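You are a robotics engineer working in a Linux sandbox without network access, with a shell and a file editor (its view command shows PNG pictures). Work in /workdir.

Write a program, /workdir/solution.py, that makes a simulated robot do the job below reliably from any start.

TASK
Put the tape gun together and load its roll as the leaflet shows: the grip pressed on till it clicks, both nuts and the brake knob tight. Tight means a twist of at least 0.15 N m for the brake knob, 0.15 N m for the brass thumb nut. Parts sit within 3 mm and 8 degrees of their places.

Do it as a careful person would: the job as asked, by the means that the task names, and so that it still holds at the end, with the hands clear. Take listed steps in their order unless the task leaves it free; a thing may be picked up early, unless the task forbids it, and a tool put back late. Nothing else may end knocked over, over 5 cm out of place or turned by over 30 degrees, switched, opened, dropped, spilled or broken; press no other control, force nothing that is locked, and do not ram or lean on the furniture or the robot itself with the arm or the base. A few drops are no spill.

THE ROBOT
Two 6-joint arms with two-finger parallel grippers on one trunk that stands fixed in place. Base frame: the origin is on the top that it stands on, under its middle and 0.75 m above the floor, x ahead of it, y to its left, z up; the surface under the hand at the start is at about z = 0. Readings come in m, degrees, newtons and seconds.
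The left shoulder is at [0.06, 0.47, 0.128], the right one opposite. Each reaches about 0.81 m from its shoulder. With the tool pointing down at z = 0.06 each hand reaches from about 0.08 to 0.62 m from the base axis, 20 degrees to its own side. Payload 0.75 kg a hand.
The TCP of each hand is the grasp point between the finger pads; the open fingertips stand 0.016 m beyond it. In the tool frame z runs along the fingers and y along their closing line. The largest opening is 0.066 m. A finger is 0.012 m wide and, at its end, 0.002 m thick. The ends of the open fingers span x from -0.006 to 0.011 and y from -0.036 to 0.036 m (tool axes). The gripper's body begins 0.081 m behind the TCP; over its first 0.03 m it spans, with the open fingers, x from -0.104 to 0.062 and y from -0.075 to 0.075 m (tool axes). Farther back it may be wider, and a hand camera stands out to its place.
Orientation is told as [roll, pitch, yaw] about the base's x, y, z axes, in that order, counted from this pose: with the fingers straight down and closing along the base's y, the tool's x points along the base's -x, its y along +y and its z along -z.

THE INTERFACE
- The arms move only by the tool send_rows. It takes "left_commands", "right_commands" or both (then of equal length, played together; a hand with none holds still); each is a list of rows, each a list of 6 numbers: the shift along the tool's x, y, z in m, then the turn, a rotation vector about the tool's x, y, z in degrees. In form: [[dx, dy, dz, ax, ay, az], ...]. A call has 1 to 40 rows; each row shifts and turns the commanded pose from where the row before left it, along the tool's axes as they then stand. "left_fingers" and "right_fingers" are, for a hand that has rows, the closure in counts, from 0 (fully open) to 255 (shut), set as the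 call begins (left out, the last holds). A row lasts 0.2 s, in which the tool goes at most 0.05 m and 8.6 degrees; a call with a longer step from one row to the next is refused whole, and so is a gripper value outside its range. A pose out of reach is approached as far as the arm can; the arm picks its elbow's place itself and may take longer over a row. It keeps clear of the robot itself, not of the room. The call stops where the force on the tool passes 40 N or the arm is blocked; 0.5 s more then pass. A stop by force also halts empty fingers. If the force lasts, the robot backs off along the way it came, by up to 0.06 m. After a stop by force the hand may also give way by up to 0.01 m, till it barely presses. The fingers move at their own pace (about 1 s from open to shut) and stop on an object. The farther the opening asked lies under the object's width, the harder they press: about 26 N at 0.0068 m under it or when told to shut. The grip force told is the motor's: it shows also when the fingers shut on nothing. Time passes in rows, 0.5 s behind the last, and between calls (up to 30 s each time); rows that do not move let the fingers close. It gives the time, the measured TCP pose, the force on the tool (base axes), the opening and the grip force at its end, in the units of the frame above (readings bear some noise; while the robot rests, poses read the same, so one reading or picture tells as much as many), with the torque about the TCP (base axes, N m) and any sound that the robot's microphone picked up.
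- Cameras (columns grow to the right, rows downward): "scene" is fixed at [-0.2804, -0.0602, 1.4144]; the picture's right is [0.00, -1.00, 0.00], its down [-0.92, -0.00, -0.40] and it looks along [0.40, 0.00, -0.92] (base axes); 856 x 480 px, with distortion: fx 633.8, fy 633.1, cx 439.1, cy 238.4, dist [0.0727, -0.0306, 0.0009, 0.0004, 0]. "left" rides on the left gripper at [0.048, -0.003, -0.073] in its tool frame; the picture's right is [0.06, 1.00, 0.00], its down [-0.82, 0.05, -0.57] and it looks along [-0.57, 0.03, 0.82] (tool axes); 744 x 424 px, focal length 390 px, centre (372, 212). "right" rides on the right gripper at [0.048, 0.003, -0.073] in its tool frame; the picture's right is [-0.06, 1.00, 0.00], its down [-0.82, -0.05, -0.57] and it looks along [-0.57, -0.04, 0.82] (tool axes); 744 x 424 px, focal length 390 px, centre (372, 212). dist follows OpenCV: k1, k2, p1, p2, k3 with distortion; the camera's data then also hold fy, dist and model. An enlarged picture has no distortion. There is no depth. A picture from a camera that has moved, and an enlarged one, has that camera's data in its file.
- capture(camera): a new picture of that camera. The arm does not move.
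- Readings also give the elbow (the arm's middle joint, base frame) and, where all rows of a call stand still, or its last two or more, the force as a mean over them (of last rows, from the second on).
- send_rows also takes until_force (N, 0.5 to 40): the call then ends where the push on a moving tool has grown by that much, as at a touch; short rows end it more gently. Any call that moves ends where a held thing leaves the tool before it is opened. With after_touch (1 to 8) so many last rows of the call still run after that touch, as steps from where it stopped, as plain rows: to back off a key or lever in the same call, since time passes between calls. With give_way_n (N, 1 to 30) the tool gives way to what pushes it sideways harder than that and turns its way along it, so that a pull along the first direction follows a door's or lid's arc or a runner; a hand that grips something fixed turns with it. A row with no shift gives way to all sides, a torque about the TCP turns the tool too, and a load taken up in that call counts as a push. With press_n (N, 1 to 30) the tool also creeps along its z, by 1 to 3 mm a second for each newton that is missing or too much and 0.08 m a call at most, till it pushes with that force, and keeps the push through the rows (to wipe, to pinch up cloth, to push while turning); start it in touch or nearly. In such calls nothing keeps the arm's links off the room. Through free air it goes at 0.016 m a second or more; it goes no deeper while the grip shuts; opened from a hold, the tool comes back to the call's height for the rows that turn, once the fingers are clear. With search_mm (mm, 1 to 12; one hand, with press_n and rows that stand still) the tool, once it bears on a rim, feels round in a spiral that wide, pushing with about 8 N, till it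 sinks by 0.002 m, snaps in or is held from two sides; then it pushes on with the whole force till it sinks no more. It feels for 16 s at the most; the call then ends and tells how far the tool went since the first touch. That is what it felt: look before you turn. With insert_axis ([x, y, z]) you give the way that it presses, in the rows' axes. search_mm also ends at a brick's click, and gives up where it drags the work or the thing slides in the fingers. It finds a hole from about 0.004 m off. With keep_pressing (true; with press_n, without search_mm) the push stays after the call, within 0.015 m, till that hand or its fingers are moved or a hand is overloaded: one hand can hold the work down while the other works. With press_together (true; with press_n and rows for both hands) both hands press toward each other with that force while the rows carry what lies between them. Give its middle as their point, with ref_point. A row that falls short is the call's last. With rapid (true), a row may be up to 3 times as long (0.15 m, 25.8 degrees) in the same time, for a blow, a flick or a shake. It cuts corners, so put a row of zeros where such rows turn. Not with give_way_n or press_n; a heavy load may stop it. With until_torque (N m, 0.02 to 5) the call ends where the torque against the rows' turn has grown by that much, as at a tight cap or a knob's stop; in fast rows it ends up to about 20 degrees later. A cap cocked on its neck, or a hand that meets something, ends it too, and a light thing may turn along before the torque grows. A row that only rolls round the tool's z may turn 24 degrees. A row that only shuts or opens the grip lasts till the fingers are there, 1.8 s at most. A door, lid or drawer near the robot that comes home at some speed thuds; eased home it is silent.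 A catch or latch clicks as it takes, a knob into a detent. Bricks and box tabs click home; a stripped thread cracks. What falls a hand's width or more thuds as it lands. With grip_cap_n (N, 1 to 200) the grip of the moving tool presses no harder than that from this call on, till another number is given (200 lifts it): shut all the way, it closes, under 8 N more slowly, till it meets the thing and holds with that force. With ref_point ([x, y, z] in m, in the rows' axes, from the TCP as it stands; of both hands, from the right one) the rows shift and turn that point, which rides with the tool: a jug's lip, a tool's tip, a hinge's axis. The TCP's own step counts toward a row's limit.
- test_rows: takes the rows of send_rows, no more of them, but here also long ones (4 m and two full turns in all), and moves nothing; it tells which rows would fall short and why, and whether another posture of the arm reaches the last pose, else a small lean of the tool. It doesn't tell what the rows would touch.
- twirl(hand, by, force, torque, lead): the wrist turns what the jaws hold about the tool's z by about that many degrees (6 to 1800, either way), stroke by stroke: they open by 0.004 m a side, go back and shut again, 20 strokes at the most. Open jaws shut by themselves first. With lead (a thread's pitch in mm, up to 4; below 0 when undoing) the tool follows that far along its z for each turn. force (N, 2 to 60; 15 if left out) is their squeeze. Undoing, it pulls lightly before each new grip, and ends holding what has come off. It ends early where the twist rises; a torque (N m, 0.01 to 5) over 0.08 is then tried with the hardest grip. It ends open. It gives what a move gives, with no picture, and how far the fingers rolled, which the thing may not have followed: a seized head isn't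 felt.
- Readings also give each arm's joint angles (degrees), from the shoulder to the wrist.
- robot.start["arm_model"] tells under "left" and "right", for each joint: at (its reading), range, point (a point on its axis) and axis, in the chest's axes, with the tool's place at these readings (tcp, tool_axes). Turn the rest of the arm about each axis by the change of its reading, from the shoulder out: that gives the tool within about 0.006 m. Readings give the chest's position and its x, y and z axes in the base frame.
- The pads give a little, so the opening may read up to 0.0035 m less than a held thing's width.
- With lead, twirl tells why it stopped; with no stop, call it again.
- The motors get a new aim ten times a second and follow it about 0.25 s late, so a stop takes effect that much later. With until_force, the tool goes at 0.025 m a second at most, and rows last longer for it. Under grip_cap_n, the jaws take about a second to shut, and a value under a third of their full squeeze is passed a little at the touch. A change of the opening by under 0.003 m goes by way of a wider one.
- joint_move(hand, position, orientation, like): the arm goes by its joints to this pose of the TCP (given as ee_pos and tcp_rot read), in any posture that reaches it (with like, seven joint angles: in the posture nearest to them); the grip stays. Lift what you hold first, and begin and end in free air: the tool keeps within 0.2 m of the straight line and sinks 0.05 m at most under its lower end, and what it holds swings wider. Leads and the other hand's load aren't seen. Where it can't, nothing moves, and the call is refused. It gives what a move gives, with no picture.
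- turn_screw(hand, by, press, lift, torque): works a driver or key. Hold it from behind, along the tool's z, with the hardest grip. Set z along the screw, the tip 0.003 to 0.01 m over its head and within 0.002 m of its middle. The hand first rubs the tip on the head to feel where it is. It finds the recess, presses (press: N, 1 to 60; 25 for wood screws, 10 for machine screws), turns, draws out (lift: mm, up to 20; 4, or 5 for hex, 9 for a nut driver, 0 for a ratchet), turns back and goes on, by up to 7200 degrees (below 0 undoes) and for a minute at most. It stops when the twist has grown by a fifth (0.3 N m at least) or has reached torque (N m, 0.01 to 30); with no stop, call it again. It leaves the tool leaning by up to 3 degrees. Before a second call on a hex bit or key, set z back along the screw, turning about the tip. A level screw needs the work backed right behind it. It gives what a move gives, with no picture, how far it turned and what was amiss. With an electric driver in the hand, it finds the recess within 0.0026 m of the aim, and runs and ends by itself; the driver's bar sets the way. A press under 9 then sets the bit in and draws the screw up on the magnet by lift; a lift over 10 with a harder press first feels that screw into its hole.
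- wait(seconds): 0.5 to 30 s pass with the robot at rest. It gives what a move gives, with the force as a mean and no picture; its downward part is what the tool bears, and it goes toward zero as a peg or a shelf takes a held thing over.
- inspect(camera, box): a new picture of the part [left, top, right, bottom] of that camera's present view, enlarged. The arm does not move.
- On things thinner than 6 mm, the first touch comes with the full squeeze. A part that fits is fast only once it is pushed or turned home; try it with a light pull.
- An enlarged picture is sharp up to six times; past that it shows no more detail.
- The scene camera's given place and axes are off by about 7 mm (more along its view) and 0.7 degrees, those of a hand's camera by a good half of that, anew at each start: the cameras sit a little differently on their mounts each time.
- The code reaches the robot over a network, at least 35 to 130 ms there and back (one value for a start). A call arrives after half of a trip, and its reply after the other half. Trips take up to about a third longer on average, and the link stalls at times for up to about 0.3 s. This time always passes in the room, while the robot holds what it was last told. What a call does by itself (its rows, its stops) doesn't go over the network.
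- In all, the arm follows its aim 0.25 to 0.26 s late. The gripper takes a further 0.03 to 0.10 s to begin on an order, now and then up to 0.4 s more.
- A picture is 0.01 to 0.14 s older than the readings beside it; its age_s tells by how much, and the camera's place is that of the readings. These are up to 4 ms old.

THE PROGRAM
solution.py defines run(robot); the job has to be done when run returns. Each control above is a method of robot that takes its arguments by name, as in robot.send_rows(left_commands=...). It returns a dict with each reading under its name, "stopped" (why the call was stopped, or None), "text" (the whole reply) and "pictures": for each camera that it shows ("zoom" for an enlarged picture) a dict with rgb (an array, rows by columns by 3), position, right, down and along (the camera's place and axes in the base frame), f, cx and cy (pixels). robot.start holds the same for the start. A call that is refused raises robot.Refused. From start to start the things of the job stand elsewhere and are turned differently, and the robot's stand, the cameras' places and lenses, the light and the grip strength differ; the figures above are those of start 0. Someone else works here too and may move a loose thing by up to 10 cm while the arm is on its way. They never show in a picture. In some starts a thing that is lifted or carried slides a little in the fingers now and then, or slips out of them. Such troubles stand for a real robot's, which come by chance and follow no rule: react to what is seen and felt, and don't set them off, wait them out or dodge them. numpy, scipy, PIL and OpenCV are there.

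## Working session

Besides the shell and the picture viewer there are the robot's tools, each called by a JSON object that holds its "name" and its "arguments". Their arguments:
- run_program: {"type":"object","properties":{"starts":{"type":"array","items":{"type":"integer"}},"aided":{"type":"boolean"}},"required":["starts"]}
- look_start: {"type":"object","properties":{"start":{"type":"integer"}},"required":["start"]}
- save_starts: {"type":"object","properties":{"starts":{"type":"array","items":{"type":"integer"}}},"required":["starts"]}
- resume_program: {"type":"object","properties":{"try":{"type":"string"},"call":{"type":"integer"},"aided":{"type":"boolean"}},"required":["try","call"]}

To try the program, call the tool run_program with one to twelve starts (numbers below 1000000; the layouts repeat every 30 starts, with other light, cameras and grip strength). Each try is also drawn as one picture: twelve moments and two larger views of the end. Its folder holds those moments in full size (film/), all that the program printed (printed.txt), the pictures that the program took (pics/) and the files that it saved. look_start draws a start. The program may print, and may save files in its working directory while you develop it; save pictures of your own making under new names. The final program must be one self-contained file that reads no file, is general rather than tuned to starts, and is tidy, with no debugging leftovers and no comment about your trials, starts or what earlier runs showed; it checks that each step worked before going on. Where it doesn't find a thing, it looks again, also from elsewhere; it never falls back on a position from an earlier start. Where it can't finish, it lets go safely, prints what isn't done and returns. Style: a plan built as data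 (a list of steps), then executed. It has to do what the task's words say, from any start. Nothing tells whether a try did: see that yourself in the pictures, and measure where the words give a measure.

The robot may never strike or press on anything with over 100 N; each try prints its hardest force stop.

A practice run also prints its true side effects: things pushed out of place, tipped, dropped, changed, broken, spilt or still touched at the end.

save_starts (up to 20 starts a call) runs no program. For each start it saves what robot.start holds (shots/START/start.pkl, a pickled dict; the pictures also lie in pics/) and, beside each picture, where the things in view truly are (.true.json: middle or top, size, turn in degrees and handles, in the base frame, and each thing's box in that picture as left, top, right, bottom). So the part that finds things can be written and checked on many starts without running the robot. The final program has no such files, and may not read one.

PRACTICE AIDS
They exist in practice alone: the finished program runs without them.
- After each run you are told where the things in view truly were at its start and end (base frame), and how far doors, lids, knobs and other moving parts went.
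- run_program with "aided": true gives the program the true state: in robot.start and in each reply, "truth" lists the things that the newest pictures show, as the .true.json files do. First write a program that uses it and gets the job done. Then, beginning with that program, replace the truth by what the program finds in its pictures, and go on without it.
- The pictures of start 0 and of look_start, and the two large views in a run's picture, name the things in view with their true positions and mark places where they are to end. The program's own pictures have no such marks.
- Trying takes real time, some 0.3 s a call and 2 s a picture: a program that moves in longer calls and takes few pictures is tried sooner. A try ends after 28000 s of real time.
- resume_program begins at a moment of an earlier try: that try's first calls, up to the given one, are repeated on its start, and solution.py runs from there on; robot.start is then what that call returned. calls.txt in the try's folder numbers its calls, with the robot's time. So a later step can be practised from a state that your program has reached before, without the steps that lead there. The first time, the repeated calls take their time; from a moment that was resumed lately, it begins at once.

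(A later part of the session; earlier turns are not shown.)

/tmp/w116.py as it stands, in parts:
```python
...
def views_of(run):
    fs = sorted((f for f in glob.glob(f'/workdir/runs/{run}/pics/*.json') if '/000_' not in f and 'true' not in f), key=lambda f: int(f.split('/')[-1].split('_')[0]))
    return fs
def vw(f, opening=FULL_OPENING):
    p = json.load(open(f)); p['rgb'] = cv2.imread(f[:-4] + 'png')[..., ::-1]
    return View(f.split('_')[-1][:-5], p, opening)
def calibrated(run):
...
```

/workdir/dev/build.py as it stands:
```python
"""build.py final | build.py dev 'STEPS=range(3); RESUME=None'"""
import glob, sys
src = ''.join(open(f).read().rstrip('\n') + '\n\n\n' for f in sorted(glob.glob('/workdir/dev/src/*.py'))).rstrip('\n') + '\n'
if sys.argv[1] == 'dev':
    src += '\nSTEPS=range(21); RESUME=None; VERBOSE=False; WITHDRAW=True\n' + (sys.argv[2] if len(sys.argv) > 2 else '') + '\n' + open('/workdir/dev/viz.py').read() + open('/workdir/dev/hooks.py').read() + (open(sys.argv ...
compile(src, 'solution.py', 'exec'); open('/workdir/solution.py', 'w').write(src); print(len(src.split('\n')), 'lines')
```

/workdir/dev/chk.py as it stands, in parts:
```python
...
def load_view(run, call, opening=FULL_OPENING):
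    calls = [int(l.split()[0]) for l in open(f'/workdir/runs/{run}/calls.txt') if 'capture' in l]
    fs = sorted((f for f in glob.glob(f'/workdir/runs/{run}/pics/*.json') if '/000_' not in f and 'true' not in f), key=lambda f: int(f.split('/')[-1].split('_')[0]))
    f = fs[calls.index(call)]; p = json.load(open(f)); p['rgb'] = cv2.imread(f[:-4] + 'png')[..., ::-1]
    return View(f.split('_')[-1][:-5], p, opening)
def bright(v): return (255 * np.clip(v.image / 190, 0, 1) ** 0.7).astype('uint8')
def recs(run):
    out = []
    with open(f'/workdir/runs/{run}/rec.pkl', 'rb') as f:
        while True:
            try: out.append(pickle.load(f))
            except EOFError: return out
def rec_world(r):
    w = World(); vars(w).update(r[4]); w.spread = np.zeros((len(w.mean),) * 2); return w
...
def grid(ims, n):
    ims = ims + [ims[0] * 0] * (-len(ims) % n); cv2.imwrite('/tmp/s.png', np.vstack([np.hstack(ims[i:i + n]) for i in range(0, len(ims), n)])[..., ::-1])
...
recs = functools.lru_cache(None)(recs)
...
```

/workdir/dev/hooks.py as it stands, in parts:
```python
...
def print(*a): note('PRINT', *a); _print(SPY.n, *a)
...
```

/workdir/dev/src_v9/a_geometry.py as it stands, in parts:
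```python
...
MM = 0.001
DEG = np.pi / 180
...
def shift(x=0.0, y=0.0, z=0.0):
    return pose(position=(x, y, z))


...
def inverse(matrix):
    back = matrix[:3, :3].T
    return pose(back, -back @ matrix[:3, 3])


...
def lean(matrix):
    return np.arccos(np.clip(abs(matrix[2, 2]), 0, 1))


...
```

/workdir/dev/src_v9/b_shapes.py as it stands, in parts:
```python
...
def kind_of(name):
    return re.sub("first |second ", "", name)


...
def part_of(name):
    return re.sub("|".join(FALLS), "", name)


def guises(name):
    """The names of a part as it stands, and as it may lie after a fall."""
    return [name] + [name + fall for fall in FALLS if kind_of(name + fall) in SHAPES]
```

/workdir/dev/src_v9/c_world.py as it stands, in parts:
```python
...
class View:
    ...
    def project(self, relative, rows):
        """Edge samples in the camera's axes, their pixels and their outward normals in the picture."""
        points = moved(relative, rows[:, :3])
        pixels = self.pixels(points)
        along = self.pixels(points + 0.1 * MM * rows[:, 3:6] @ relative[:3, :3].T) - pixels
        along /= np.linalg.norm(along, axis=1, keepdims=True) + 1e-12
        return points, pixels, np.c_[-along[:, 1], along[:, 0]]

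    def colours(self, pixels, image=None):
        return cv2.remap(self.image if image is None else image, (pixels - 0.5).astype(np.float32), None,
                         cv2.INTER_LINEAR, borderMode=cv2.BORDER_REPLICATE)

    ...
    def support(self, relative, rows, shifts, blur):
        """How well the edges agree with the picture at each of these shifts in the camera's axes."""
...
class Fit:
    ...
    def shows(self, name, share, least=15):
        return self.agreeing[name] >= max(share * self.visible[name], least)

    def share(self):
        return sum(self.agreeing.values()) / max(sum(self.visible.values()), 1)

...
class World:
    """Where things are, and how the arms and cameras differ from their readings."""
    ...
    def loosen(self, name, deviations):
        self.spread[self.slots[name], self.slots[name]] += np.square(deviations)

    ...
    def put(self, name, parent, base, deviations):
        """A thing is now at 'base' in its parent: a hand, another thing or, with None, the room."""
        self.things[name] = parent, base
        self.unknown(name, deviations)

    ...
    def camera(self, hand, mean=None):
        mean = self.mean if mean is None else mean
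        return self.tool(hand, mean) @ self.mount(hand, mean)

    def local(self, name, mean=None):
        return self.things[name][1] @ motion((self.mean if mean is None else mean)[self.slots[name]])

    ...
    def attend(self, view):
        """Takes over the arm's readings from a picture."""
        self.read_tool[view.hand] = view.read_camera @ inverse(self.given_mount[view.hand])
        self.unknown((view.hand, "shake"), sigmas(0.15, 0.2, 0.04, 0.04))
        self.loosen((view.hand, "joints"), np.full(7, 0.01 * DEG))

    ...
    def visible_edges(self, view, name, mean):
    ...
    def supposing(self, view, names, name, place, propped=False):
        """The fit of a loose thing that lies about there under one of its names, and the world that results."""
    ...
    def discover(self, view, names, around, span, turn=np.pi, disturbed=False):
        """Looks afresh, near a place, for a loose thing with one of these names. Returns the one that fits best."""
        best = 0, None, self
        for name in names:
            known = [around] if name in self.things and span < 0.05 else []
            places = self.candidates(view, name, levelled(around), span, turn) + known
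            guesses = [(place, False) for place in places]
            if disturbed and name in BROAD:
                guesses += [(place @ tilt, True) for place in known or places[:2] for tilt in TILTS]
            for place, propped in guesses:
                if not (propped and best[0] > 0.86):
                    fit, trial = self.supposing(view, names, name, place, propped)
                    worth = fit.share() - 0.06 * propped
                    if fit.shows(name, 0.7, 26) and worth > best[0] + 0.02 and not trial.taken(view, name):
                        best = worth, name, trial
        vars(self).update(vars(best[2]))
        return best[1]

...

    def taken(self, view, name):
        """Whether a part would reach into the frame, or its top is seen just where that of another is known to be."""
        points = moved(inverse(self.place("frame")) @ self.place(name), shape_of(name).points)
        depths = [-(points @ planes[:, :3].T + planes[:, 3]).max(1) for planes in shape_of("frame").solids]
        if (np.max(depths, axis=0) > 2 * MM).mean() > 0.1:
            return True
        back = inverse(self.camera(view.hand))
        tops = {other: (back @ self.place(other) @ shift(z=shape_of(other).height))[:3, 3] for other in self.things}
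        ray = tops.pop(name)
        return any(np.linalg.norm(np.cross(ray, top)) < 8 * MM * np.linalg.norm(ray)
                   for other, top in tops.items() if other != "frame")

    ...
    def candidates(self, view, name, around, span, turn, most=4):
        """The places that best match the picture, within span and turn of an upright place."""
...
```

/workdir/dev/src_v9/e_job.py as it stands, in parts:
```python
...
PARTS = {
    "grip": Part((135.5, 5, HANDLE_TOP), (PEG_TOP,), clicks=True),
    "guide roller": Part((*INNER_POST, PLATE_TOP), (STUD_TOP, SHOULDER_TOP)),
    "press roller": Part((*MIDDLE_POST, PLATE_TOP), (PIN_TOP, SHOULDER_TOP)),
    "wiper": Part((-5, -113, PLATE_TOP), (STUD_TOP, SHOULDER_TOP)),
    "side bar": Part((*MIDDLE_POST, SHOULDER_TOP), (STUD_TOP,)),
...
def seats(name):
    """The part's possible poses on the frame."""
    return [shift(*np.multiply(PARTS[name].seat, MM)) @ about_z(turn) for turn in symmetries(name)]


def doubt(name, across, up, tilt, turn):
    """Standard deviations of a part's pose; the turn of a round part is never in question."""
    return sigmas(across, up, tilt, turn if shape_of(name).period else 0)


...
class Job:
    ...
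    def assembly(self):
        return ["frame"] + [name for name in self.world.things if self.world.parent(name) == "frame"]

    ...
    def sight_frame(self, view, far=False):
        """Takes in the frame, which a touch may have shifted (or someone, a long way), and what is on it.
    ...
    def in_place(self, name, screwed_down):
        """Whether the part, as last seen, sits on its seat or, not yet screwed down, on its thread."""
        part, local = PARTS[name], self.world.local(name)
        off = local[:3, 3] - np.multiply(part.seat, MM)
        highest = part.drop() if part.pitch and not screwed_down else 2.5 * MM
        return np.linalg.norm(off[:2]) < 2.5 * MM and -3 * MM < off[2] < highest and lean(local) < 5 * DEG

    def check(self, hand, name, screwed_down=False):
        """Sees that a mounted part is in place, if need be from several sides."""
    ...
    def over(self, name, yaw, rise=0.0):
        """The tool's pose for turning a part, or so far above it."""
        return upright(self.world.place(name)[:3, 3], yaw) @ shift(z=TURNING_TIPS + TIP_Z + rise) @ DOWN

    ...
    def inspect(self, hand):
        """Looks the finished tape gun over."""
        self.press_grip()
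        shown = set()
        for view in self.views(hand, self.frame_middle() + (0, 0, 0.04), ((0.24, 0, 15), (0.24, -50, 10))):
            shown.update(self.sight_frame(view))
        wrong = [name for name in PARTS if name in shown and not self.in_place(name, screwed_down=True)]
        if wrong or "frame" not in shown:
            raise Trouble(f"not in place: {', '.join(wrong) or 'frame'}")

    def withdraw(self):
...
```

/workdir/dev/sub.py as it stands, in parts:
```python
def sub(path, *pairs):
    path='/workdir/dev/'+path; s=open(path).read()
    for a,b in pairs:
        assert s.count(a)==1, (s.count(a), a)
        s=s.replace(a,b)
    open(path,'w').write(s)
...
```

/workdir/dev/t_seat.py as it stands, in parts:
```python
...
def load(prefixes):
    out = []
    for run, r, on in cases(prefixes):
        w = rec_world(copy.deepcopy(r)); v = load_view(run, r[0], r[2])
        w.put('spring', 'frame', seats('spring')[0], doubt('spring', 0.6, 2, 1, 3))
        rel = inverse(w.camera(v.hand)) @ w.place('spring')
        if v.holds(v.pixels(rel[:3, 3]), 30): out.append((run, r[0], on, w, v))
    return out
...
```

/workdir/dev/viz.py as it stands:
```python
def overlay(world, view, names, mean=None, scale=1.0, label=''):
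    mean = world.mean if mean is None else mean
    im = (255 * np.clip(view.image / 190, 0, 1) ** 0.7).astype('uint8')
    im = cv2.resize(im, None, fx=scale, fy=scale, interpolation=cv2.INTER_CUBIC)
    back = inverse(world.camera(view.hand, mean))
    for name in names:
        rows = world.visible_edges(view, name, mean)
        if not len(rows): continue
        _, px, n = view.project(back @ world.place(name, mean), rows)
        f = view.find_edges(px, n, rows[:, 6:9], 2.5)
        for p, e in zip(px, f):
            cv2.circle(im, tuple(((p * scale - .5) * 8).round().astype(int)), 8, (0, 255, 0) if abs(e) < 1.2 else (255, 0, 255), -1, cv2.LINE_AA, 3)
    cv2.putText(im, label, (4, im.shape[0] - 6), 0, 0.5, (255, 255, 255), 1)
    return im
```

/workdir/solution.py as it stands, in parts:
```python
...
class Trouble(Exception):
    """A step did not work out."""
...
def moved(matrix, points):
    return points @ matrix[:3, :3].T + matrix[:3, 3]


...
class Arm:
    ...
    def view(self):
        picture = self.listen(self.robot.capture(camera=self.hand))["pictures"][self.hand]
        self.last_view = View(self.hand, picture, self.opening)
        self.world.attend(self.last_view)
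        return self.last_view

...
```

```bash
cd /workdir; cat > /tmp/fp.py <<'E'
exec(open('/tmp/w116.py').read().split("if __name__")[0])
def supp(w, v, name, blur):
    rows = w.visible_edges(v, name, w.mean)
    return v.support(inverse(w.camera(v.hand)) @ w.place(name), rows, np.zeros((1, 3)), blur)[0] if len(rows) else 0
if __name__ == '__main__':
    run = '037_start116'; W = World(); vars(W).update(pickle.load(open(f'/tmp/w_{run}.pkl', 'rb')))
    ids = [int(a) for a in sys.argv[1:]]
    for f in views_of(run):
        n = int(f.split('/')[-1].split('_')[0])
        if n in ids:
            v = vw(f); w = copy.deepcopy(W); w.attend(v); C = w.camera(v.hand)
            p = C[:3, 3] - C[:3, 2] * (C[2, 3] - 0.008) / C[2, 2]
            for g in guises('second nut'):
                for place in w.candidates(v, g, shift(*p), 0.14 if n < 640 and n in (599,) or n > 700 else 0.06, np.pi):
                    fit, t = w.supposing(v, guises('second nut'), g, place)
                    if fit.shows(g, 0.6, 20):
                        print(n, g, t.place(g)[:3, 3] / MM, '%.2f/%d' % (fit.share(), fit.agreeing[g]), 'taken' * int(t.taken(v, g)), ['%.2f' % supp(t, v, g, b) for b in (0.8, 1.2, 1.8)], flush=True)
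E
(timeout 200 python3 /tmp/fp.py 557 559 599 601 603 606 609 613 > /tmp/a.txt &) ; timeout 200 python3 /tmp/fp.py 629 631 633 635 637 639 641; sleep 3; cat /tmp/a.txt
```

```text
629 second nut [232.82 146.5    1.65] 0.68/49  ['0.12', '0.16', '0.21']
629 second nut [205.81 186.27   1.19] 0.68/50  ['0.15', '0.17', '0.18']
629 second nut upside down [148.67 172.8   17.95] 0.60/53  ['0.15', '0.15', '0.14']
629 second nut on its side [232.55 162.65   5.62] 0.79/56  ['0.33', '0.38', '0.42']
629 second nut on its side [170.06 184.96   6.13] 0.76/63  ['0.39', '0.44', '0.45']
629 second nut on its side [163.8  186.59   4.07] 0.81/67  ['0.34', '0.37', '0.40']
631 second nut [219.76 104.04   5.16] 0.71/50  ['0.29', '0.32', '0.33']
631 second nut [211.32 185.06   1.32] 0.63/46  ['0.24', '0.30', '0.33']
631 second nut [155.24 114.75   9.14] 0.73/42  ['0.14', '0.15', '0.13']
631 second nut on its side [192.3  107.34   4.58] 0.74/61  ['0.25', '0.26', '0.29']
631 second nut on its side [248.71 209.78  13.25] 0.76/28  ['0.22', '0.26', '0.29']
631 second nut on its side [253.85 188.24  11.04] 0.72/34  ['0.34', '0.37', '0.38']
633 second nut [179.09 156.87   6.93] 0.68/50  ['0.17', '0.21', '0.22']
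633 second nut [261.3  269.49   5.29] 0.73/53  ['0.18', '0.19', '0.19']
633 second nut [153.85 165.93  12.38] 0.68/49  ['0.15', '0.12', '0.08']
633 second nut [153.92 193.66   8.76] 0.78/56  ['0.11', '0.14', '0.14']
633 second nut upside down [151.51 188.59   5.51] 0.66/58  ['0.11', '0.13', '0.14']
633 second nut upside down [262.94 245.07   6.78] 0.64/54  ['0.13', '0.15', '0.15']
633 second nut upside down [265.25 235.31   2.4 ] 0.67/57  ['0.08', '0.10', '0.12']
633 second nut on its side [225.04 254.49  11.17] 0.76/34  ['0.38', '0.41', '0.42']
633 second nut on its side [200.57 189.07   8.13] 0.65/45  ['0.16', '0.19', '0.23']
633 second nut on its side [253.81 175.96   8.84] 0.66/33  ['0.31', '0.32', '0.32']
635 second nut [195.3  195.34   9.25] 0.63/45  ['0.19', '0.22', '0.23']
635 second nut on its side [187.45 100.62   9.09] 0.71/62  ['0.48', '0.50', '0.50']
635 second nut on its side [185.93 125.39  12.73] 0.83/75  ['0.47', '0.51', '0.52']
637 second nut [176.19 118.77  10.11] 0.61/25  ['0.24', '0.28', '0.31']
637 second nut [238.72 150.73  15.84] 0.71/51  ['0.22', '0.24', '0.22']
637 second nut [197.29 193.22  15.42] 0.66/47  ['0.19', '0.25', '0.31']
637 second nut upside down [192.75 164.64  10.3 ] 0.69/61  ['0.17', '0.22', '0.26']
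637 second nut upside down [231.83 149.12   4.61] 0.66/59  ['0.13', '0.17', '0.22']
637 second nut on its side [207.58 191.2    8.81] 0.80/45  ['0.45', '0.47', '0.48']
637 second nut on its side [215.01 189.99   9.82] 0.74/40  ['0.38', '0.46', '0.58']
637 second nut on its side [235.3  235.13 -10.81] 0.78/46  ['0.58', '0.60', '0.59']
639 second nut [304.37 145.45   1.63] 0.66/48  ['0.20', '0.27', '0.32']
639 second nut [225.92  95.17   3.35] 0.60/38  ['0.26', '0.27', '0.30']
639 second nut upside down [225.68  95.49   8.79] 0.62/49  ['0.23', '0.26', '0.30']
639 second nut upside down [297.16 153.39  17.72] 0.63/56  ['0.20', '0.21', '0.20']
639 second nut upside down [206.88 165.38   6.84] 0.61/54  ['0.13', '0.15', '0.17']
639 second nut on its side [310.32 164.97   3.77] 0.69/40  ['0.13', '0.15', '0.19']
639 second nut on its side [228.42  88.36  20.07] 0.72/29  ['0.33', '0.33', '0.35']
641 second nut [216.74 109.49   6.22] 0.67/42  ['0.15', '0.18', '0.21']
641 second nut [251.57 154.06  14.66] 0.60/44  ['0.12', '0.17', '0.23']
641 second nut [288.63 182.34  13.94] 0.78/45  ['0.19', '0.21', '0.19']
641 second nut [206.17 137.29  10.63] 0.67/40  ['0.14', '0.15', '0.15']
641 second nut upside down [221.05 104.01   9.69] 0.60/52  ['0.21', '0.21', '0.22']
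641 second nut on its side [292.32 178.94   6.23] 0.80/52  ['0.33', '0.39', '0.42']
641 second nut on its side [264.67 182.88   7.22] 0.70/40  ['0.30', '0.35', '0.43']
641 second nut on its side [262.02 182.87   9.25] 0.71/39  ['0.30', '0.34', '0.36']
641 second nut on its side [221.28 103.13   7.96] 0.62/28  ['0.28', '0.34', '0.37']
557 second nut [168.92 -32.83   0.32] 0.98/70  ['0.61', '0.67', '0.70']
557 second nut [241.35  11.32   9.25] 0.61/32  ['0.25', '0.32', '0.32']
557 second nut [264.46 -64.48  13.25] 0.69/50  ['0.14', '0.16', '0.19']
557 second nut upside down [169.18 -32.8    3.33] 0.71/63  ['0.39', '0.45', '0.49']
557 second nut upside down [248.29  11.11   5.59] 0.73/38  ['0.40', '0.43', '0.44']
557 second nut on its side [165.83 -34.07  11.75] 0.78/51  ['0.30', '0.39', '0.49']
557 second nut on its side [261.86  13.12   8.2 ] 0.91/21  ['0.25', '0.29', '0.33']
557 second nut on its side [167.89 -30.63  10.69] 0.65/54  ['0.21', '0.26', '0.33']
557 second nut on its side [168.16 -33.6    8.32] 0.69/57  ['0.22', '0.28', '0.37']
559 second nut [169.07 -32.8    0.14] 0.96/69  ['0.52', '0.58', '0.65']
559 second nut [231.11 -26.2    7.78] 0.62/45  ['0.11', '0.17', '0.24']
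559 second nut [216.37  -7.37   5.77] 0.66/48  ['0.13', '0.15', '0.18']
559 second nut upside down [166.5  -32.57   6.04] 0.74/65  ['0.35', '0.40', '0.48']
559 second nut upside down [156.    16.67   5.67] 0.61/53  ['0.10', '0.12', '0.15']
559 second nut on its side [166.45 -32.22   8.8 ] 0.71/44  ['0.25', '0.34', '0.47']
559 second nut on its side [164.81 -33.93  10.19] 0.71/44  ['0.27', '0.36', '0.46']
599 second nut [190.8   91.49  10.79] 0.68/29  ['0.20', '0.16', '0.12']
599 second nut [296.45 134.08  19.77] 0.70/51  ['0.32', '0.32', '0.28']
599 second nut upside down [284.79  -2.81   6.72] 0.61/43  ['0.50', '0.54', '0.58']
599 second nut upside down [191.84  91.82  10.59] 0.63/35  ['0.19', '0.17', '0.14']
599 second nut on its side [247.67  97.71  -6.25] 0.61/50  ['0.71', '0.73', '0.74']
599 second nut on its side [280.42   1.59  19.66] 0.80/36  ['0.54', '0.53', '0.53']
599 second nut on its side [278.19   3.86  10.72] 0.73/36  ['0.49', '0.50', '0.50']
599 second nut on its side [284.4    0.05  13.93] 0.76/41  ['0.50', '0.50', '0.51']
601 second nut [296.06 173.77  11.19] 0.74/54  ['0.17', '0.23', '0.25']
601 second nut [299.62 170.84   0.89] 0.70/50  ['0.24', '0.26', '0.24']
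601 second nut [304.96 137.4    1.57] 0.68/49  ['0.17', '0.21', '0.27']
601 second nut [274.65 134.64  15.49] 0.72/52  ['0.20', '0.23', '0.24']
601 second nut upside down [305.16 137.65   6.8 ] 0.62/55  ['0.18', '0.24', '0.27']
601 second nut upside down [376.57 140.51  13.12] 0.66/57  ['0.15', '0.17', '0.14']
601 second nut on its side [319.62 166.36   9.99] 0.74/42  ['0.38', '0.42', '0.45']
601 second nut on its side [363.99  80.08  10.8 ] 0.89/57  ['0.62', '0.65', '0.66']
601 second nut on its side [331.05 167.53  -2.56] 0.77/43  ['0.41', '0.41', '0.39']
603 second nut [354.38 158.88   6.95] 0.62/37  ['0.12', '0.12', '0.08']
603 second nut upside down [281.32 144.51  14.25] 0.67/59  ['0.17', '0.18', '0.18']
603 second nut on its side [321.11 173.94  13.37] 0.71/36  ['0.44', '0.46', '0.49']
603 second nut on its side [329.84  87.4    9.38] 0.81/73  ['0.41', '0.42', '0.41']
603 second nut on its side [366.19  47.61   0.85] 0.62/54  ['0.53', '0.55', '0.56']
603 second nut on its side [320.32 174.14  13.89] 0.69/35  ['0.40', '0.43', '0.44']
```

```bash
cd /workdir; cat > /tmp/ct.py <<'E'
exec(open('/tmp/w116.py').read().split("if __name__")[0])
def boldness(v):
    if not hasattr(v, 'bold'):
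        soft = cv2.GaussianBlur(v.image, None, 1.0)
        v.bold = np.sqrt(sum(np.square(cv2.Sobel(soft, cv2.CV_32F, 1 - k, k)).sum(2) for k in (0, 1))) / 3
    return v.bold
def meas(w, v, name):
    rows = w.visible_edges(v, name, w.mean)
    if not len(rows): return 0, 0, 0, 0
    _, px, n = v.project(inverse(w.camera(v.hand)) @ w.place(name), rows)
    b = boldness(v); s = v.colours(px[None], b)[0]
    return np.percentile(s, 30), np.median(s), np.median(b[::3, ::3]), np.percentile(s, 70)
if __name__ == '__main__':
  if sys.argv[1] == 'true':
    out = []
    for run in sorted(os.listdir('/workdir/runs')):
        if run[:3] not in ('028', '031', '032', '033', '034', '036') or not os.path.exists(f'/workdir/runs/{run}/rec.pkl'): continue
        L = [l for l in open(f'/workdir/runs/{run}/log.txt') if ' discover ' in l and ' True ' in l]
        want = {(int(m[1]), m[2]): m[3] for l in L for m in [re.match(r'(\d+) \d+s +discover \w+ (.*?) True (\S+)', l)] if m}
        caps = [int(l.split()[0]) for l in open(f'/workdir/runs/{run}/calls.txt') if 'capture' in l]
        cache = {}
        for r in recs(run):
            if len(r[3]) == 1 and (r[0], r[3][0]) in want and 'nut' in r[3][0] and r[0] in caps:
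                name = r[3][0]; sh = want.pop((r[0], name))
                try: v = cache.get(r[0]) or load_view(run, r[0], r[2]); cache = {r[0]: v}; w = rec_world(r); m = meas(w, v, name)
                except Exception as e: print(run, r[0], e); continue
                T = [np.linalg.norm(np.array(t['centre'][:2]) - w.place(name)[:2, 3]) for t in r[5] if 'nut' in t['name']]
                out.append((m[1] / m[2], run, r[0], name, sh, m, min(T, default=np.nan) / MM))
        recs.cache_clear()
    for o in sorted(out)[:32] + [o for o in sorted(out)[32:] if 'side' in o[3] or 'down' in o[3]][:25]: print('%.1f' % o[0], o[1], o[2], o[3], o[4], np.round(o[5], 1), '%.0f' % o[6])
    print(len(out), np.percentile([o[0] for o in out], [5, 25, 50, 75]))
  else:
    run = '037_start116'; W = World(); vars(W).update(pickle.load(open(f'/tmp/w_{run}.pkl', 'rb')))
    ids = [int(a) for a in sys.argv[2:]]
    for f in views_of(run):
        n = int(f.split('/')[-1].split('_')[0])
        if n in ids:
            v = vw(f); w = copy.deepcopy(W); w.attend(v); C = w.camera(v.hand)
            p = C[:3, 3] - C[:3, 2] * (C[2, 3] - 0.008) / C[2, 2]; row = []
            for g in guises('second nut'):
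                for place in w.candidates(v, g, shift(*p), 0.07, np.pi):
                    fit, t = w.supposing(v, guises('second nut'), g, place)
                    if fit.shows(g, 0.7, 26) and not t.taken(v, g):
                        m = meas(t, v, g); row.append('%s %.2f [%.1f %.1f]' % (g[-4:], fit.share(), m[0] / m[2], m[1] / m[2]))
            print(n, '%.1f' % m[2], ' | '.join(row), flush=True)
E
grep -q "^import re\|import re" dev/chk.py || sed -i '1a import re' /tmp/ct.py
(timeout 250 python3 /tmp/ct.py false 557 559 599 601 603 606 609 613 629 631 633 635 637 639 641 672 675 677 > /tmp/a.txt 2>&1 &) ; timeout 250 python3 /tmp/ct.py true; cat /tmp/a.txt
```

```text
2.9 034_start3 394 first nut 0.70/33 [ 8.   9.2  3.1 16.9] 174
3.9 028_start57 674 second nut 0.81/19 [11.7 13.4  3.4 15.2] 296
4.4 034_start3 450 first nut 0.73/43 [12.1 16.6  3.8 23.6] 553
4.9 031_start69 574 second nut 0.99/71 [12.8 23.3  4.8 53.6] 9
4.9 028_start57 505 second nut 0.72/52 [ 9.8 13.5  2.7 16.3] 1
5.4 034_start3 286 first nut 0.69/29 [10.1 14.7  2.7 21. ] 65
5.5 031_start66 521 second nut 0.97/69 [10.5 20.9  3.8 37.1] 1
5.5 033_start91 493 second nut 0.97/70 [12.1 18.   3.2 46.5] 3
5.6 028_start54 575 second nut 0.98/71 [10.7 19.4  3.5 41.8] 3
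5.6 032_start84 390 first nut 1.00/73 [16.9 20.9  3.7 30.7] 5
5.6 028_start57 502 second nut 0.81/59 [17.1 20.3  3.6 26.1] 2
5.8 032_start82 543 second nut 0.97/69 [11.4 20.9  3.6 39.7] 3
5.8 031_start69 408 first nut 0.96/69 [21.2 25.4  4.4 38. ] 5
5.9 031_start73 541 second nut 0.97/69 [12.8 21.   3.6 44.5] 3
6.0 028_start59 415 first nut 0.77/55 [12.8 16.8  2.8 23.3] 8
6.0 033_start88 499 second nut 0.97/69 [13.  26.   4.3 43.2] 1
6.1 032_start84 394 first nut 0.98/70 [19.3 23.   3.8 28.6] 4
6.4 033_start92 475 second nut 0.97/70 [10.1 22.3  3.5 48.8] 9
6.5 031_start71 489 second nut 0.97/69 [14.2 26.7  4.1 37.5] 2
6.5 033_start95 333 first nut 0.97/70 [18.5 24.   3.7 34.5] 2
6.9 028_start62 626 second nut 0.73/52 [ 9.6 12.6  1.8 16.3] 6
6.9 031_start73 512 second nut 0.97/69 [20.  25.2  3.6 37.7] 4
6.9 032_start84 392 first nut 0.99/71 [21.2 25.7  3.7 43.1] 4
7.1 031_start72 490 second nut 0.97/69 [18.4 21.8  3.  28.4] 4
7.2 031_start69 548 second nut 0.96/69 [22.6 28.9  4.  37.9] 6
7.2 033_start96 528 second nut 0.99/71 [11.3 20.5  2.8 45.1] 3
7.3 032_start72 312 first nut 0.98/70 [19.  23.1  3.2 28.8] 4
7.3 028_start60 518 second nut 0.88/63 [ 9.6 17.2  2.3 40. ] 4
7.4 031_start73 19 first nut 0.97/70 [23.1 32.   4.3 65.2] 2
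7.4 028_start62 660 second nut 0.74/53 [11.  15.4  2.1 19.7] 8
7.5 032_start84 519 second nut 0.98/70 [21.4 29.9  4.  42.5] 4
7.6 031_start72 337 first nut 0.91/65 [17.8 23.5  3.1 29.1] 4
301 [ 6.02  9.64 12.3  14.57]
557 4.9  nut 0.98 [2.7 4.8] | down 0.71 [1.7 2.3] | down 0.73 [1.8 3.4] | side 0.80 [1.6 2.0] | side 0.71 [1.6 1.9]
559 4.7  nut 0.96 [2.6 3.9] | down 0.74 [1.3 1.8] | side 0.74 [1.5 1.8] | side 0.76 [1.6 2.2]
```

```bash
sleep 45; cat /tmp/a.txt
```

```text
557 4.9  nut 0.98 [2.7 4.8] | down 0.71 [1.7 2.3] | down 0.73 [1.8 3.4] | side 0.80 [1.6 2.0] | side 0.71 [1.6 1.9]
559 4.7  nut 0.96 [2.6 3.9] | down 0.74 [1.3 1.8] | side 0.74 [1.5 1.8] | side 0.76 [1.6 2.2]
599 4.6 side 0.72 [3.2 6.7]
601 5.3  nut 0.74 [1.8 2.2] | side 0.72 [1.7 2.7]
603 4.8 side 0.72 [2.7 4.6] | side 0.74 [2.3 4.2]
606 5.5  nut 0.72 [1.7 2.2] | side 0.78 [1.4 1.6] | side 0.71 [1.4 1.7]
609 5.2 side 0.82 [3.2 9.2] | side 0.80 [3.3 6.2] | side 0.81 [1.9 4.6]
613 4.3  nut 0.70 [1.3 2.1] | side 0.73 [1.6 2.0]
629 5.2 side 0.79 [2.2 2.5]
631 5.0  nut 0.71 [1.2 1.6] | side 0.76 [1.5 2.0] | side 0.78 [1.3 4.4]
633 5.3  nut 0.72 [1.0 1.1] |  nut 0.73 [1.4 1.8] |  nut 0.72 [1.6 2.9] | down 0.80 [1.6 2.5] | side 0.78 [1.7 2.7]
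635 4.6 side 0.83 [2.7 4.2] | side 0.76 [2.5 11.6]
637 5.2  nut 0.71 [0.9 1.3] | side 0.82 [1.7 2.0] | side 0.70 [1.5 1.9] | side 0.75 [4.9 8.3]
639 4.7 side 0.71 [2.0 2.3]
641 4.7  nut 0.78 [1.5 2.1] | side 0.79 [1.5 2.0] | side 0.79 [2.2 2.8]
672 4.6 side 0.75 [1.6 2.4] | side 0.78 [1.9 2.5]
675 5.1 side 0.92 [2.0 2.8]
677 4.7  nut 0.72 [1.4 2.2] | side 0.77 [5.6 6.5] | side 0.78 [2.4 3.8] | side 0.80 [3.3 6.7]
```

```bash
cd /workdir; cat > /tmp/ct2.py <<'E'
import re
exec(open('/tmp/ct.py').read().split("if __name__ == '__main__':\n  if")[0])
out = {}
for run in sorted(os.listdir('/workdir/runs')):
    if run[:3] not in ('031', '032', '033', '034', '036') or not os.path.exists(f'/workdir/runs/{run}/rec.pkl'): continue
    L = [l for l in open(f'/workdir/runs/{run}/log.txt') if ' discover ' in l and ' True ' in l]
    want = {(int(m[1]), m[2]): m[3] for l in L for m in [re.match(r'(\d+) \d+s +discover \w+ (.*?) True (\S+)', l)] if m}
    caps = [int(l.split()[0]) for l in open(f'/workdir/runs/{run}/calls.txt') if 'capture' in l]
    cache = {}
    for r in recs(run):
        if len(r[3]) == 1 and (r[0], r[3][0]) in want and r[0] in caps:
            name = r[3][0]; sh = want.pop((r[0], name))
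            v = cache.get(r[0]) or load_view(run, r[0], r[2]); cache = {r[0]: v}; w = rec_world(r); m = meas(w, v, name)
            T = [np.linalg.norm(np.array(t['centre'][:2]) - w.place(name)[:2, 3]) for t in r[5] if TRUE[t['name']][0] == kind_of(part_of(name))]
            out.setdefault(kind_of(name), []).append((round(m[1] / m[2], 1), run[:3] + run[9:], r[0], sh, round(min(T, default=9) / MM)))
    recs.cache_clear()
for k, o in out.items(): print(k, len(o), *['%.1f(%s %d %s %d)' % x for x in sorted(o)[:3]])
E
cat > /tmp/i112.py <<'E'
exec(open('/tmp/w116.py').read().split("if __name__")[0])
run = '037_start112'; w = calibrated(run); fs = views_of(run)
job = Job.__new__(Job); job.world = w
for name in PARTS: w.put(name, 'frame', seats(name)[0], doubt(name, 0.6, 2, 1, 10 if PARTS[name].pitch else 1))
for f in fs[-12:]:
    v = vw(f)
    if v.hand != 'left': continue
    w.attend(v); shown = job.sight_frame(v, far=True)
    print(f[-14:], len(shown), *['%s %s %s lean %.1f' % (n, n in shown, w.local(n)[:3, 3] / MM - PARTS[n].seat, lean(w.local(n)) / DEG) for n in ('first nut', 'second nut')])
ims = [cv2.resize(bright(vw(f)), None, fx=1, fy=1) for f in fs[-2:]]; grid(ims, 2)
E
(timeout 200 python3 /tmp/i112.py > /tmp/a.txt 2>&1 &) ; timeout 250 python3 /tmp/ct2.py; tail -12 /tmp/a.txt
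```

```text
frame 56 11.9(03169 5 0.89/200 92) 12.1(03395 5 0.93/238 92) 12.4(03284 5 0.92/197 97)
grip 134 6.1(03169 35 1.00/76 4) 6.3(03284 35 1.00/78 3) 6.4(03393 35 1.00/80 4)
guide roller 120 9.6(03393 77 0.98/97 4) 10.0(03284 82 0.98/75 4) 10.1(03286 80 0.98/97 2)
press roller 117 11.5(03173 154 0.99/98 5) 12.2(03169 17 0.99/98 1) 12.2(03169 178 0.98/98 6)
wiper 183 2.9(0343 330 0.79/40 511) 5.3(0346 668 0.74/55 481) 7.7(03169 17 0.97/150 12)
side bar 148 9.5(03169 17 0.98/133 13) 9.8(03395 17 0.95/116 15) 10.2(03169 347 1.00/89 14)
nut 222 2.9(0343 394 0.70/33 174) 4.4(0343 450 0.73/43 553) 4.9(03169 574 0.99/71 9)
knob 219 7.5(03410 167 0.99/70 5) 8.5(03410 161 0.99/67 5) 8.7(03169 17 0.99/66 2)
washer 140 5.9(03279 32 0.97/57 10) 5.9(0342 32 0.92/54 11) 6.0(03379 32 0.90/53 11)
hub 120 7.3(03411 215 0.76/85 1) 7.9(03282 754 0.94/92 3) 8.2(03166 715 0.93/91 2)
roll 144 6.7(03166 32 0.94/159 4) 7.0(03171 32 0.97/175 2) 7.2(0363 32 0.96/173 3)
disc 144 15.6(03279 32 1.00/82 7) 15.9(03166 32 1.00/83 2) 15.9(03379 32 1.00/81 8)
spring 153 3.9(03169 1148 0.70/35 4) 4.8(03284 862 0.76/38 3) 5.1(03395 829 0.78/39 2)
spring on its side 3 10.1(03169 1130 0.74/45 4) 10.5(03279 1484 0.74/28 9000) 11.4(03279 1083 0.72/26 9000)
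guide roller on its side 30 18.2(0340 351 1.00/81 5) 20.8(0340 354 1.00/81 4) 24.5(0340 420 0.99/80 5)
knob on its side 17 2.5(03410 233 0.78/70 262) 2.7(03410 198 0.79/33 122) 5.0(03410 202 0.74/32 122)
press roller on its side 21 11.6(0341 330 0.74/61 4) 11.6(0341 348 0.74/61 5) 11.9(0341 314 0.79/65 4)
wiper on its side 17 11.5(0360 75 0.91/108 3) 11.8(0360 73 0.91/115 4) 13.5(0364 72 0.80/100 1)
/033_left.json True ['frame']
/036_left.json True ['frame']
/038_left.json True ['frame']
/041_left.json True ['frame']
1189_left.json 8 first nut True [-0.3  -0.16  0.71] lean 0.7 second nut False [0. 0. 0.] lean 0.0
1192_left.json 10 first nut True [ 0.05  0.34 -0.48] lean 1.0 second nut True [-0.01  0.5  -1.94] lean 0.7
1202_left.json 10 first nut True [ 0.13  0.41 -0.5 ] lean 1.4 second nut True [-0.17  0.5  -1.38] lean 0.2
1204_left.json 10 first nut True [ 0.21  0.47 -0.58] lean 1.5 second nut True [-0.03  0.51 -1.42] lean 0.6
1214_left.json 10 first nut True [ 0.23  0.51 -0.56] lean 1.7 second nut True [-0.13  0.53 -1.27] lean 0.2
1216_left.json 10 first nut True [ 0.28  0.54 -0.64] lean 1.7 second nut True [-0.06  0.54 -1.32] lean 0.5
1226_left.json 10 first nut True [ 0.28  0.57 -0.61] lean 1.9 second nut True [-0.13  0.55 -1.25] lean 0.3
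1228_left.json 10 first nut True [ 0.3   0.59 -0.65] lean 1.9 second nut True [-0.07  0.55 -1.27] lean 0.5
```

```bash
cd /workdir; python3 - <<'E'
exec(open('/workdir/dev/sub.py').read())
import os; os.chdir('/workdir/dev')
sub('src/c_world.py',
('''                    if fit.shows(name, 0.7, 26) and worth > best[0] + 0.02 and not trial.taken(view, name):
                        best = worth, name, trial
''','''                    if fit.shows(name, 0.7, 26) and worth > best[0] + 0.02:
                        if not (trial.taken(view, name) or disturbed and trial.faint(view, name)):
                            best = worth, name, trial
'''),
('''    def taken(self, view, name):
''','''    def faint(self, view, name):
        """Whether a thing's outline is too weak to be told from the grain of the picture and of the wood."""
        points = moved(self.place(name), self.visible_edges(view, name, self.mean)[:, :3])
        pixels = view.pixels(moved(inverse(self.camera(view.hand)), points))
        soft = cv2.GaussianBlur(view.image, None, 1.0)
        change = np.sqrt(sum(np.square(cv2.Sobel(soft, cv2.CV_32F, 1 - k, k)).sum(2) for k in (0, 1)))
        return not len(pixels) or np.median(view.colours(pixels[None], change)) < 3 * np.median(change)

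    def taken(self, view, name):
'''))
sub('src/e_job.py',
('''        """Looks the finished tape gun over."""
''','''        """Looks the finished tape gun over, and afresh from close by at any part that seems out of place."""
'''),
('''        wrong = [name for name in PARTS if name in shown and not self.in_place(name, screwed_down=True)]
        if wrong or "frame" not in shown:
            raise Trouble(f"not in place: {', '.join(wrong) or 'frame'}")
''','''        missing = [name for name in PARTS if name not in self.assembly()]
        if missing or "frame" not in shown:
            raise Trouble(f"not in sight: {', '.join(missing) or 'frame'}")
        for name in PARTS:
            if name in shown and not self.in_place(name, screwed_down=True):
                self.world.loosen(name, doubt(name, 1, 2, 2, 5))
                self.check(hand, name, screwed_down=True)
'''))
E
diff -r dev/src dev/src_v9; ls -t dev/x | head; cat dev/x/$(ls -t dev/x | head -1); sed -n 80,130p dev/hooks.py; tail -5 runs/034_start3/solution.py | cut -c1-200; grep -n "^STEPS" -A2 runs/034_start3/solution.py | cut -c1-200
```

```text
diff -r dev/src/c_world.py dev/src_v9/c_world.py
322,324c322,323
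<                     if fit.shows(name, 0.7, 26) and worth > best[0] + 0.02:
<                         if not (trial.taken(view, name) or disturbed and trial.faint(view, name)):
<                             best = worth, name, trial
---
>                     if fit.shows(name, 0.7, 26) and worth > best[0] + 0.02 and not trial.taken(view, name):
>                         best = worth, name, trial
333,340d331
< 
<     def faint(self, view, name):
<         """Whether a thing's outline is too weak to be told from the grain of the picture and of the wood."""
<         points = moved(self.place(name), self.visible_edges(view, name, self.mean)[:, :3])
<         pixels = view.pixels(moved(inverse(self.camera(view.hand)), points))
<         soft = cv2.GaussianBlur(view.image, None, 1.0)
<         change = np.sqrt(sum(np.square(cv2.Sobel(soft, cv2.CV_32F, 1 - k, k)).sum(2) for k in (0, 1)))
<         return not len(pixels) or np.median(view.colours(pixels[None], change)) < 3 * np.median(change)
diff -r dev/src/e_job.py dev/src_v9/e_job.py
766c766
<         """Looks the finished tape gun over, and afresh from close by at any part that seems out of place."""
---
>         """Looks the finished tape gun over."""
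771,777c771,773
<         missing = [name for name in PARTS if name not in self.assembly()]
<         if missing or "frame" not in shown:
<             raise Trouble(f"not in sight: {', '.join(missing) or 'frame'}")
<         for name in PARTS:
<             if name in shown and not self.in_place(name, screwed_down=True):
<                 self.world.loosen(name, doubt(name, 1, 2, 2, 5))
<                 self.check(hand, name, screwed_down=True)
---
>         wrong = [name for name in PARTS if name in shown and not self.in_place(name, screwed_down=True)]
>         if wrong or "frame" not in shown:
>             raise Trouble(f"not in place: {', '.join(wrong) or 'frame'}")
drop2.py
drop.py
flip2.py
flip1.py
stop.py
t2.py
hold.py
t1.py
pop.py

DROPS = {}
def custom(job):
    global TRIES
    TRIES = 5
    rng = np.random.default_rng(int(abs(SPY.start['right_ee_pos'][0] * 1e4 + SPY.start['left_ee_pos'][1] * 1e5)))
    send = Arm.send
    def dropping(self, rows, opening=None, **options):
        held = job.held_by(self.hand)
        if held and DROPS.get(held[0], 0) > 0 and len(rows) >= 8 and np.abs(np.array(rows)[:, :2]).sum() > 0.06:
            DROPS[held[0]] -= 1
            send(self, rows[:int(rng.uniform(0.2, 0.8) * (len(rows) - 2))] + [STILL], opening, **options)
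            note('DROP', held[0], self.tool()[:3, 3] / MM)
            send(self, [STILL], self.opening + 10 * MM); send(self, [STILL], 0)
            for arm in self.arms.values(): arm.lose_aim()
            raise Trouble('dropped')
        return send(self, rows, opening, **options)
    Arm.send = dropping
    for hand in HANDS: job.calibrate(hand); job.survey(hand)
    for name in GROUP:
        DROPS[name] = 1; dump(job, name[:2]); note('STEP', name)
        ok = carry_out(job, Step(name, Job.fit, name), (Trouble, SPY.Refused)); DROPS[name] = 0
        print(name, 'OK' if ok else 'FAILED', [(t.get('tilt'), t['centre']) for t in SPY.truth or [] if t['name'] in TRUE and TRUE[t['name']][0] == kind_of(name)])
        if not ok: break
_print = print
def print(*a): note('PRINT', *a); _print(SPY.n, *a)
def run(robot):
    global SPY
    SPY = robot = Spy(robot)
    try:
        job = restore(robot, RESUME) if RESUME else Job(robot)
        if 'custom' in globals(): return custom(job)
        for k, step in enumerate(PLAN):
            if k in STEPS:
                dump(job, k); note('STEP', k, step.title)
                if not carry_out(job, step, (Trouble, robot.Refused)): print('GAVE UP at', k, step.title); break
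        else: dump(job, max(STEPS) + 1); print('done, t %.0f' % SPY.t, *REPORT)
        cal(job, 0, 'left'); cal(job, 0, 'right')
        if WITHDRAW: job.withdraw()
    except Exception:
        note(traceback.format_exc()); _print(traceback.format_exc()[-700:])
wrap(Arm, 'bear_down', lambda self, r, f: note('HOLD', arm_state(self, self.world.place('frame') @ GRIP_END)))
        ok = carry_out(job, Step(name, Job.fit, name), (Trouble, SPY.Refused)); DROPS[name] = 0
        print(name, 'OK' if ok else 'FAILED', [(t.get('tilt'), t['centre']) for t in SPY.truth or [] if t['name'] in TRUE and TRUE[t['name']][0] == name])
        if not ok:
            try: job.recover()
            except Trouble as t: print(t)
1908:STEPS=range(21); RESUME=None; VERBOSE=False; WITHDRAW=True
1909-KEYS=[([0.3097, -0.1715, 0.2475], 0, 0), ([0.3101, -0.1723, 0.2779], 1, 1), ([0.3544, -0.223, 0.2474], 2, 2), ([0.3068, -0.1773, 0.28], 0, 3), ([0.3082, -0.1759, 0.2479], 1, 4), ([0.3514, -0.2275
1910-def overlay(world, view, names, mean=None, scale=1.0, label=''):
```

```bash
cd /workdir; python3 dev/build.py dev "GROUP=['first nut']" dev/x/drop2.py
```

```text
2071 lines
```

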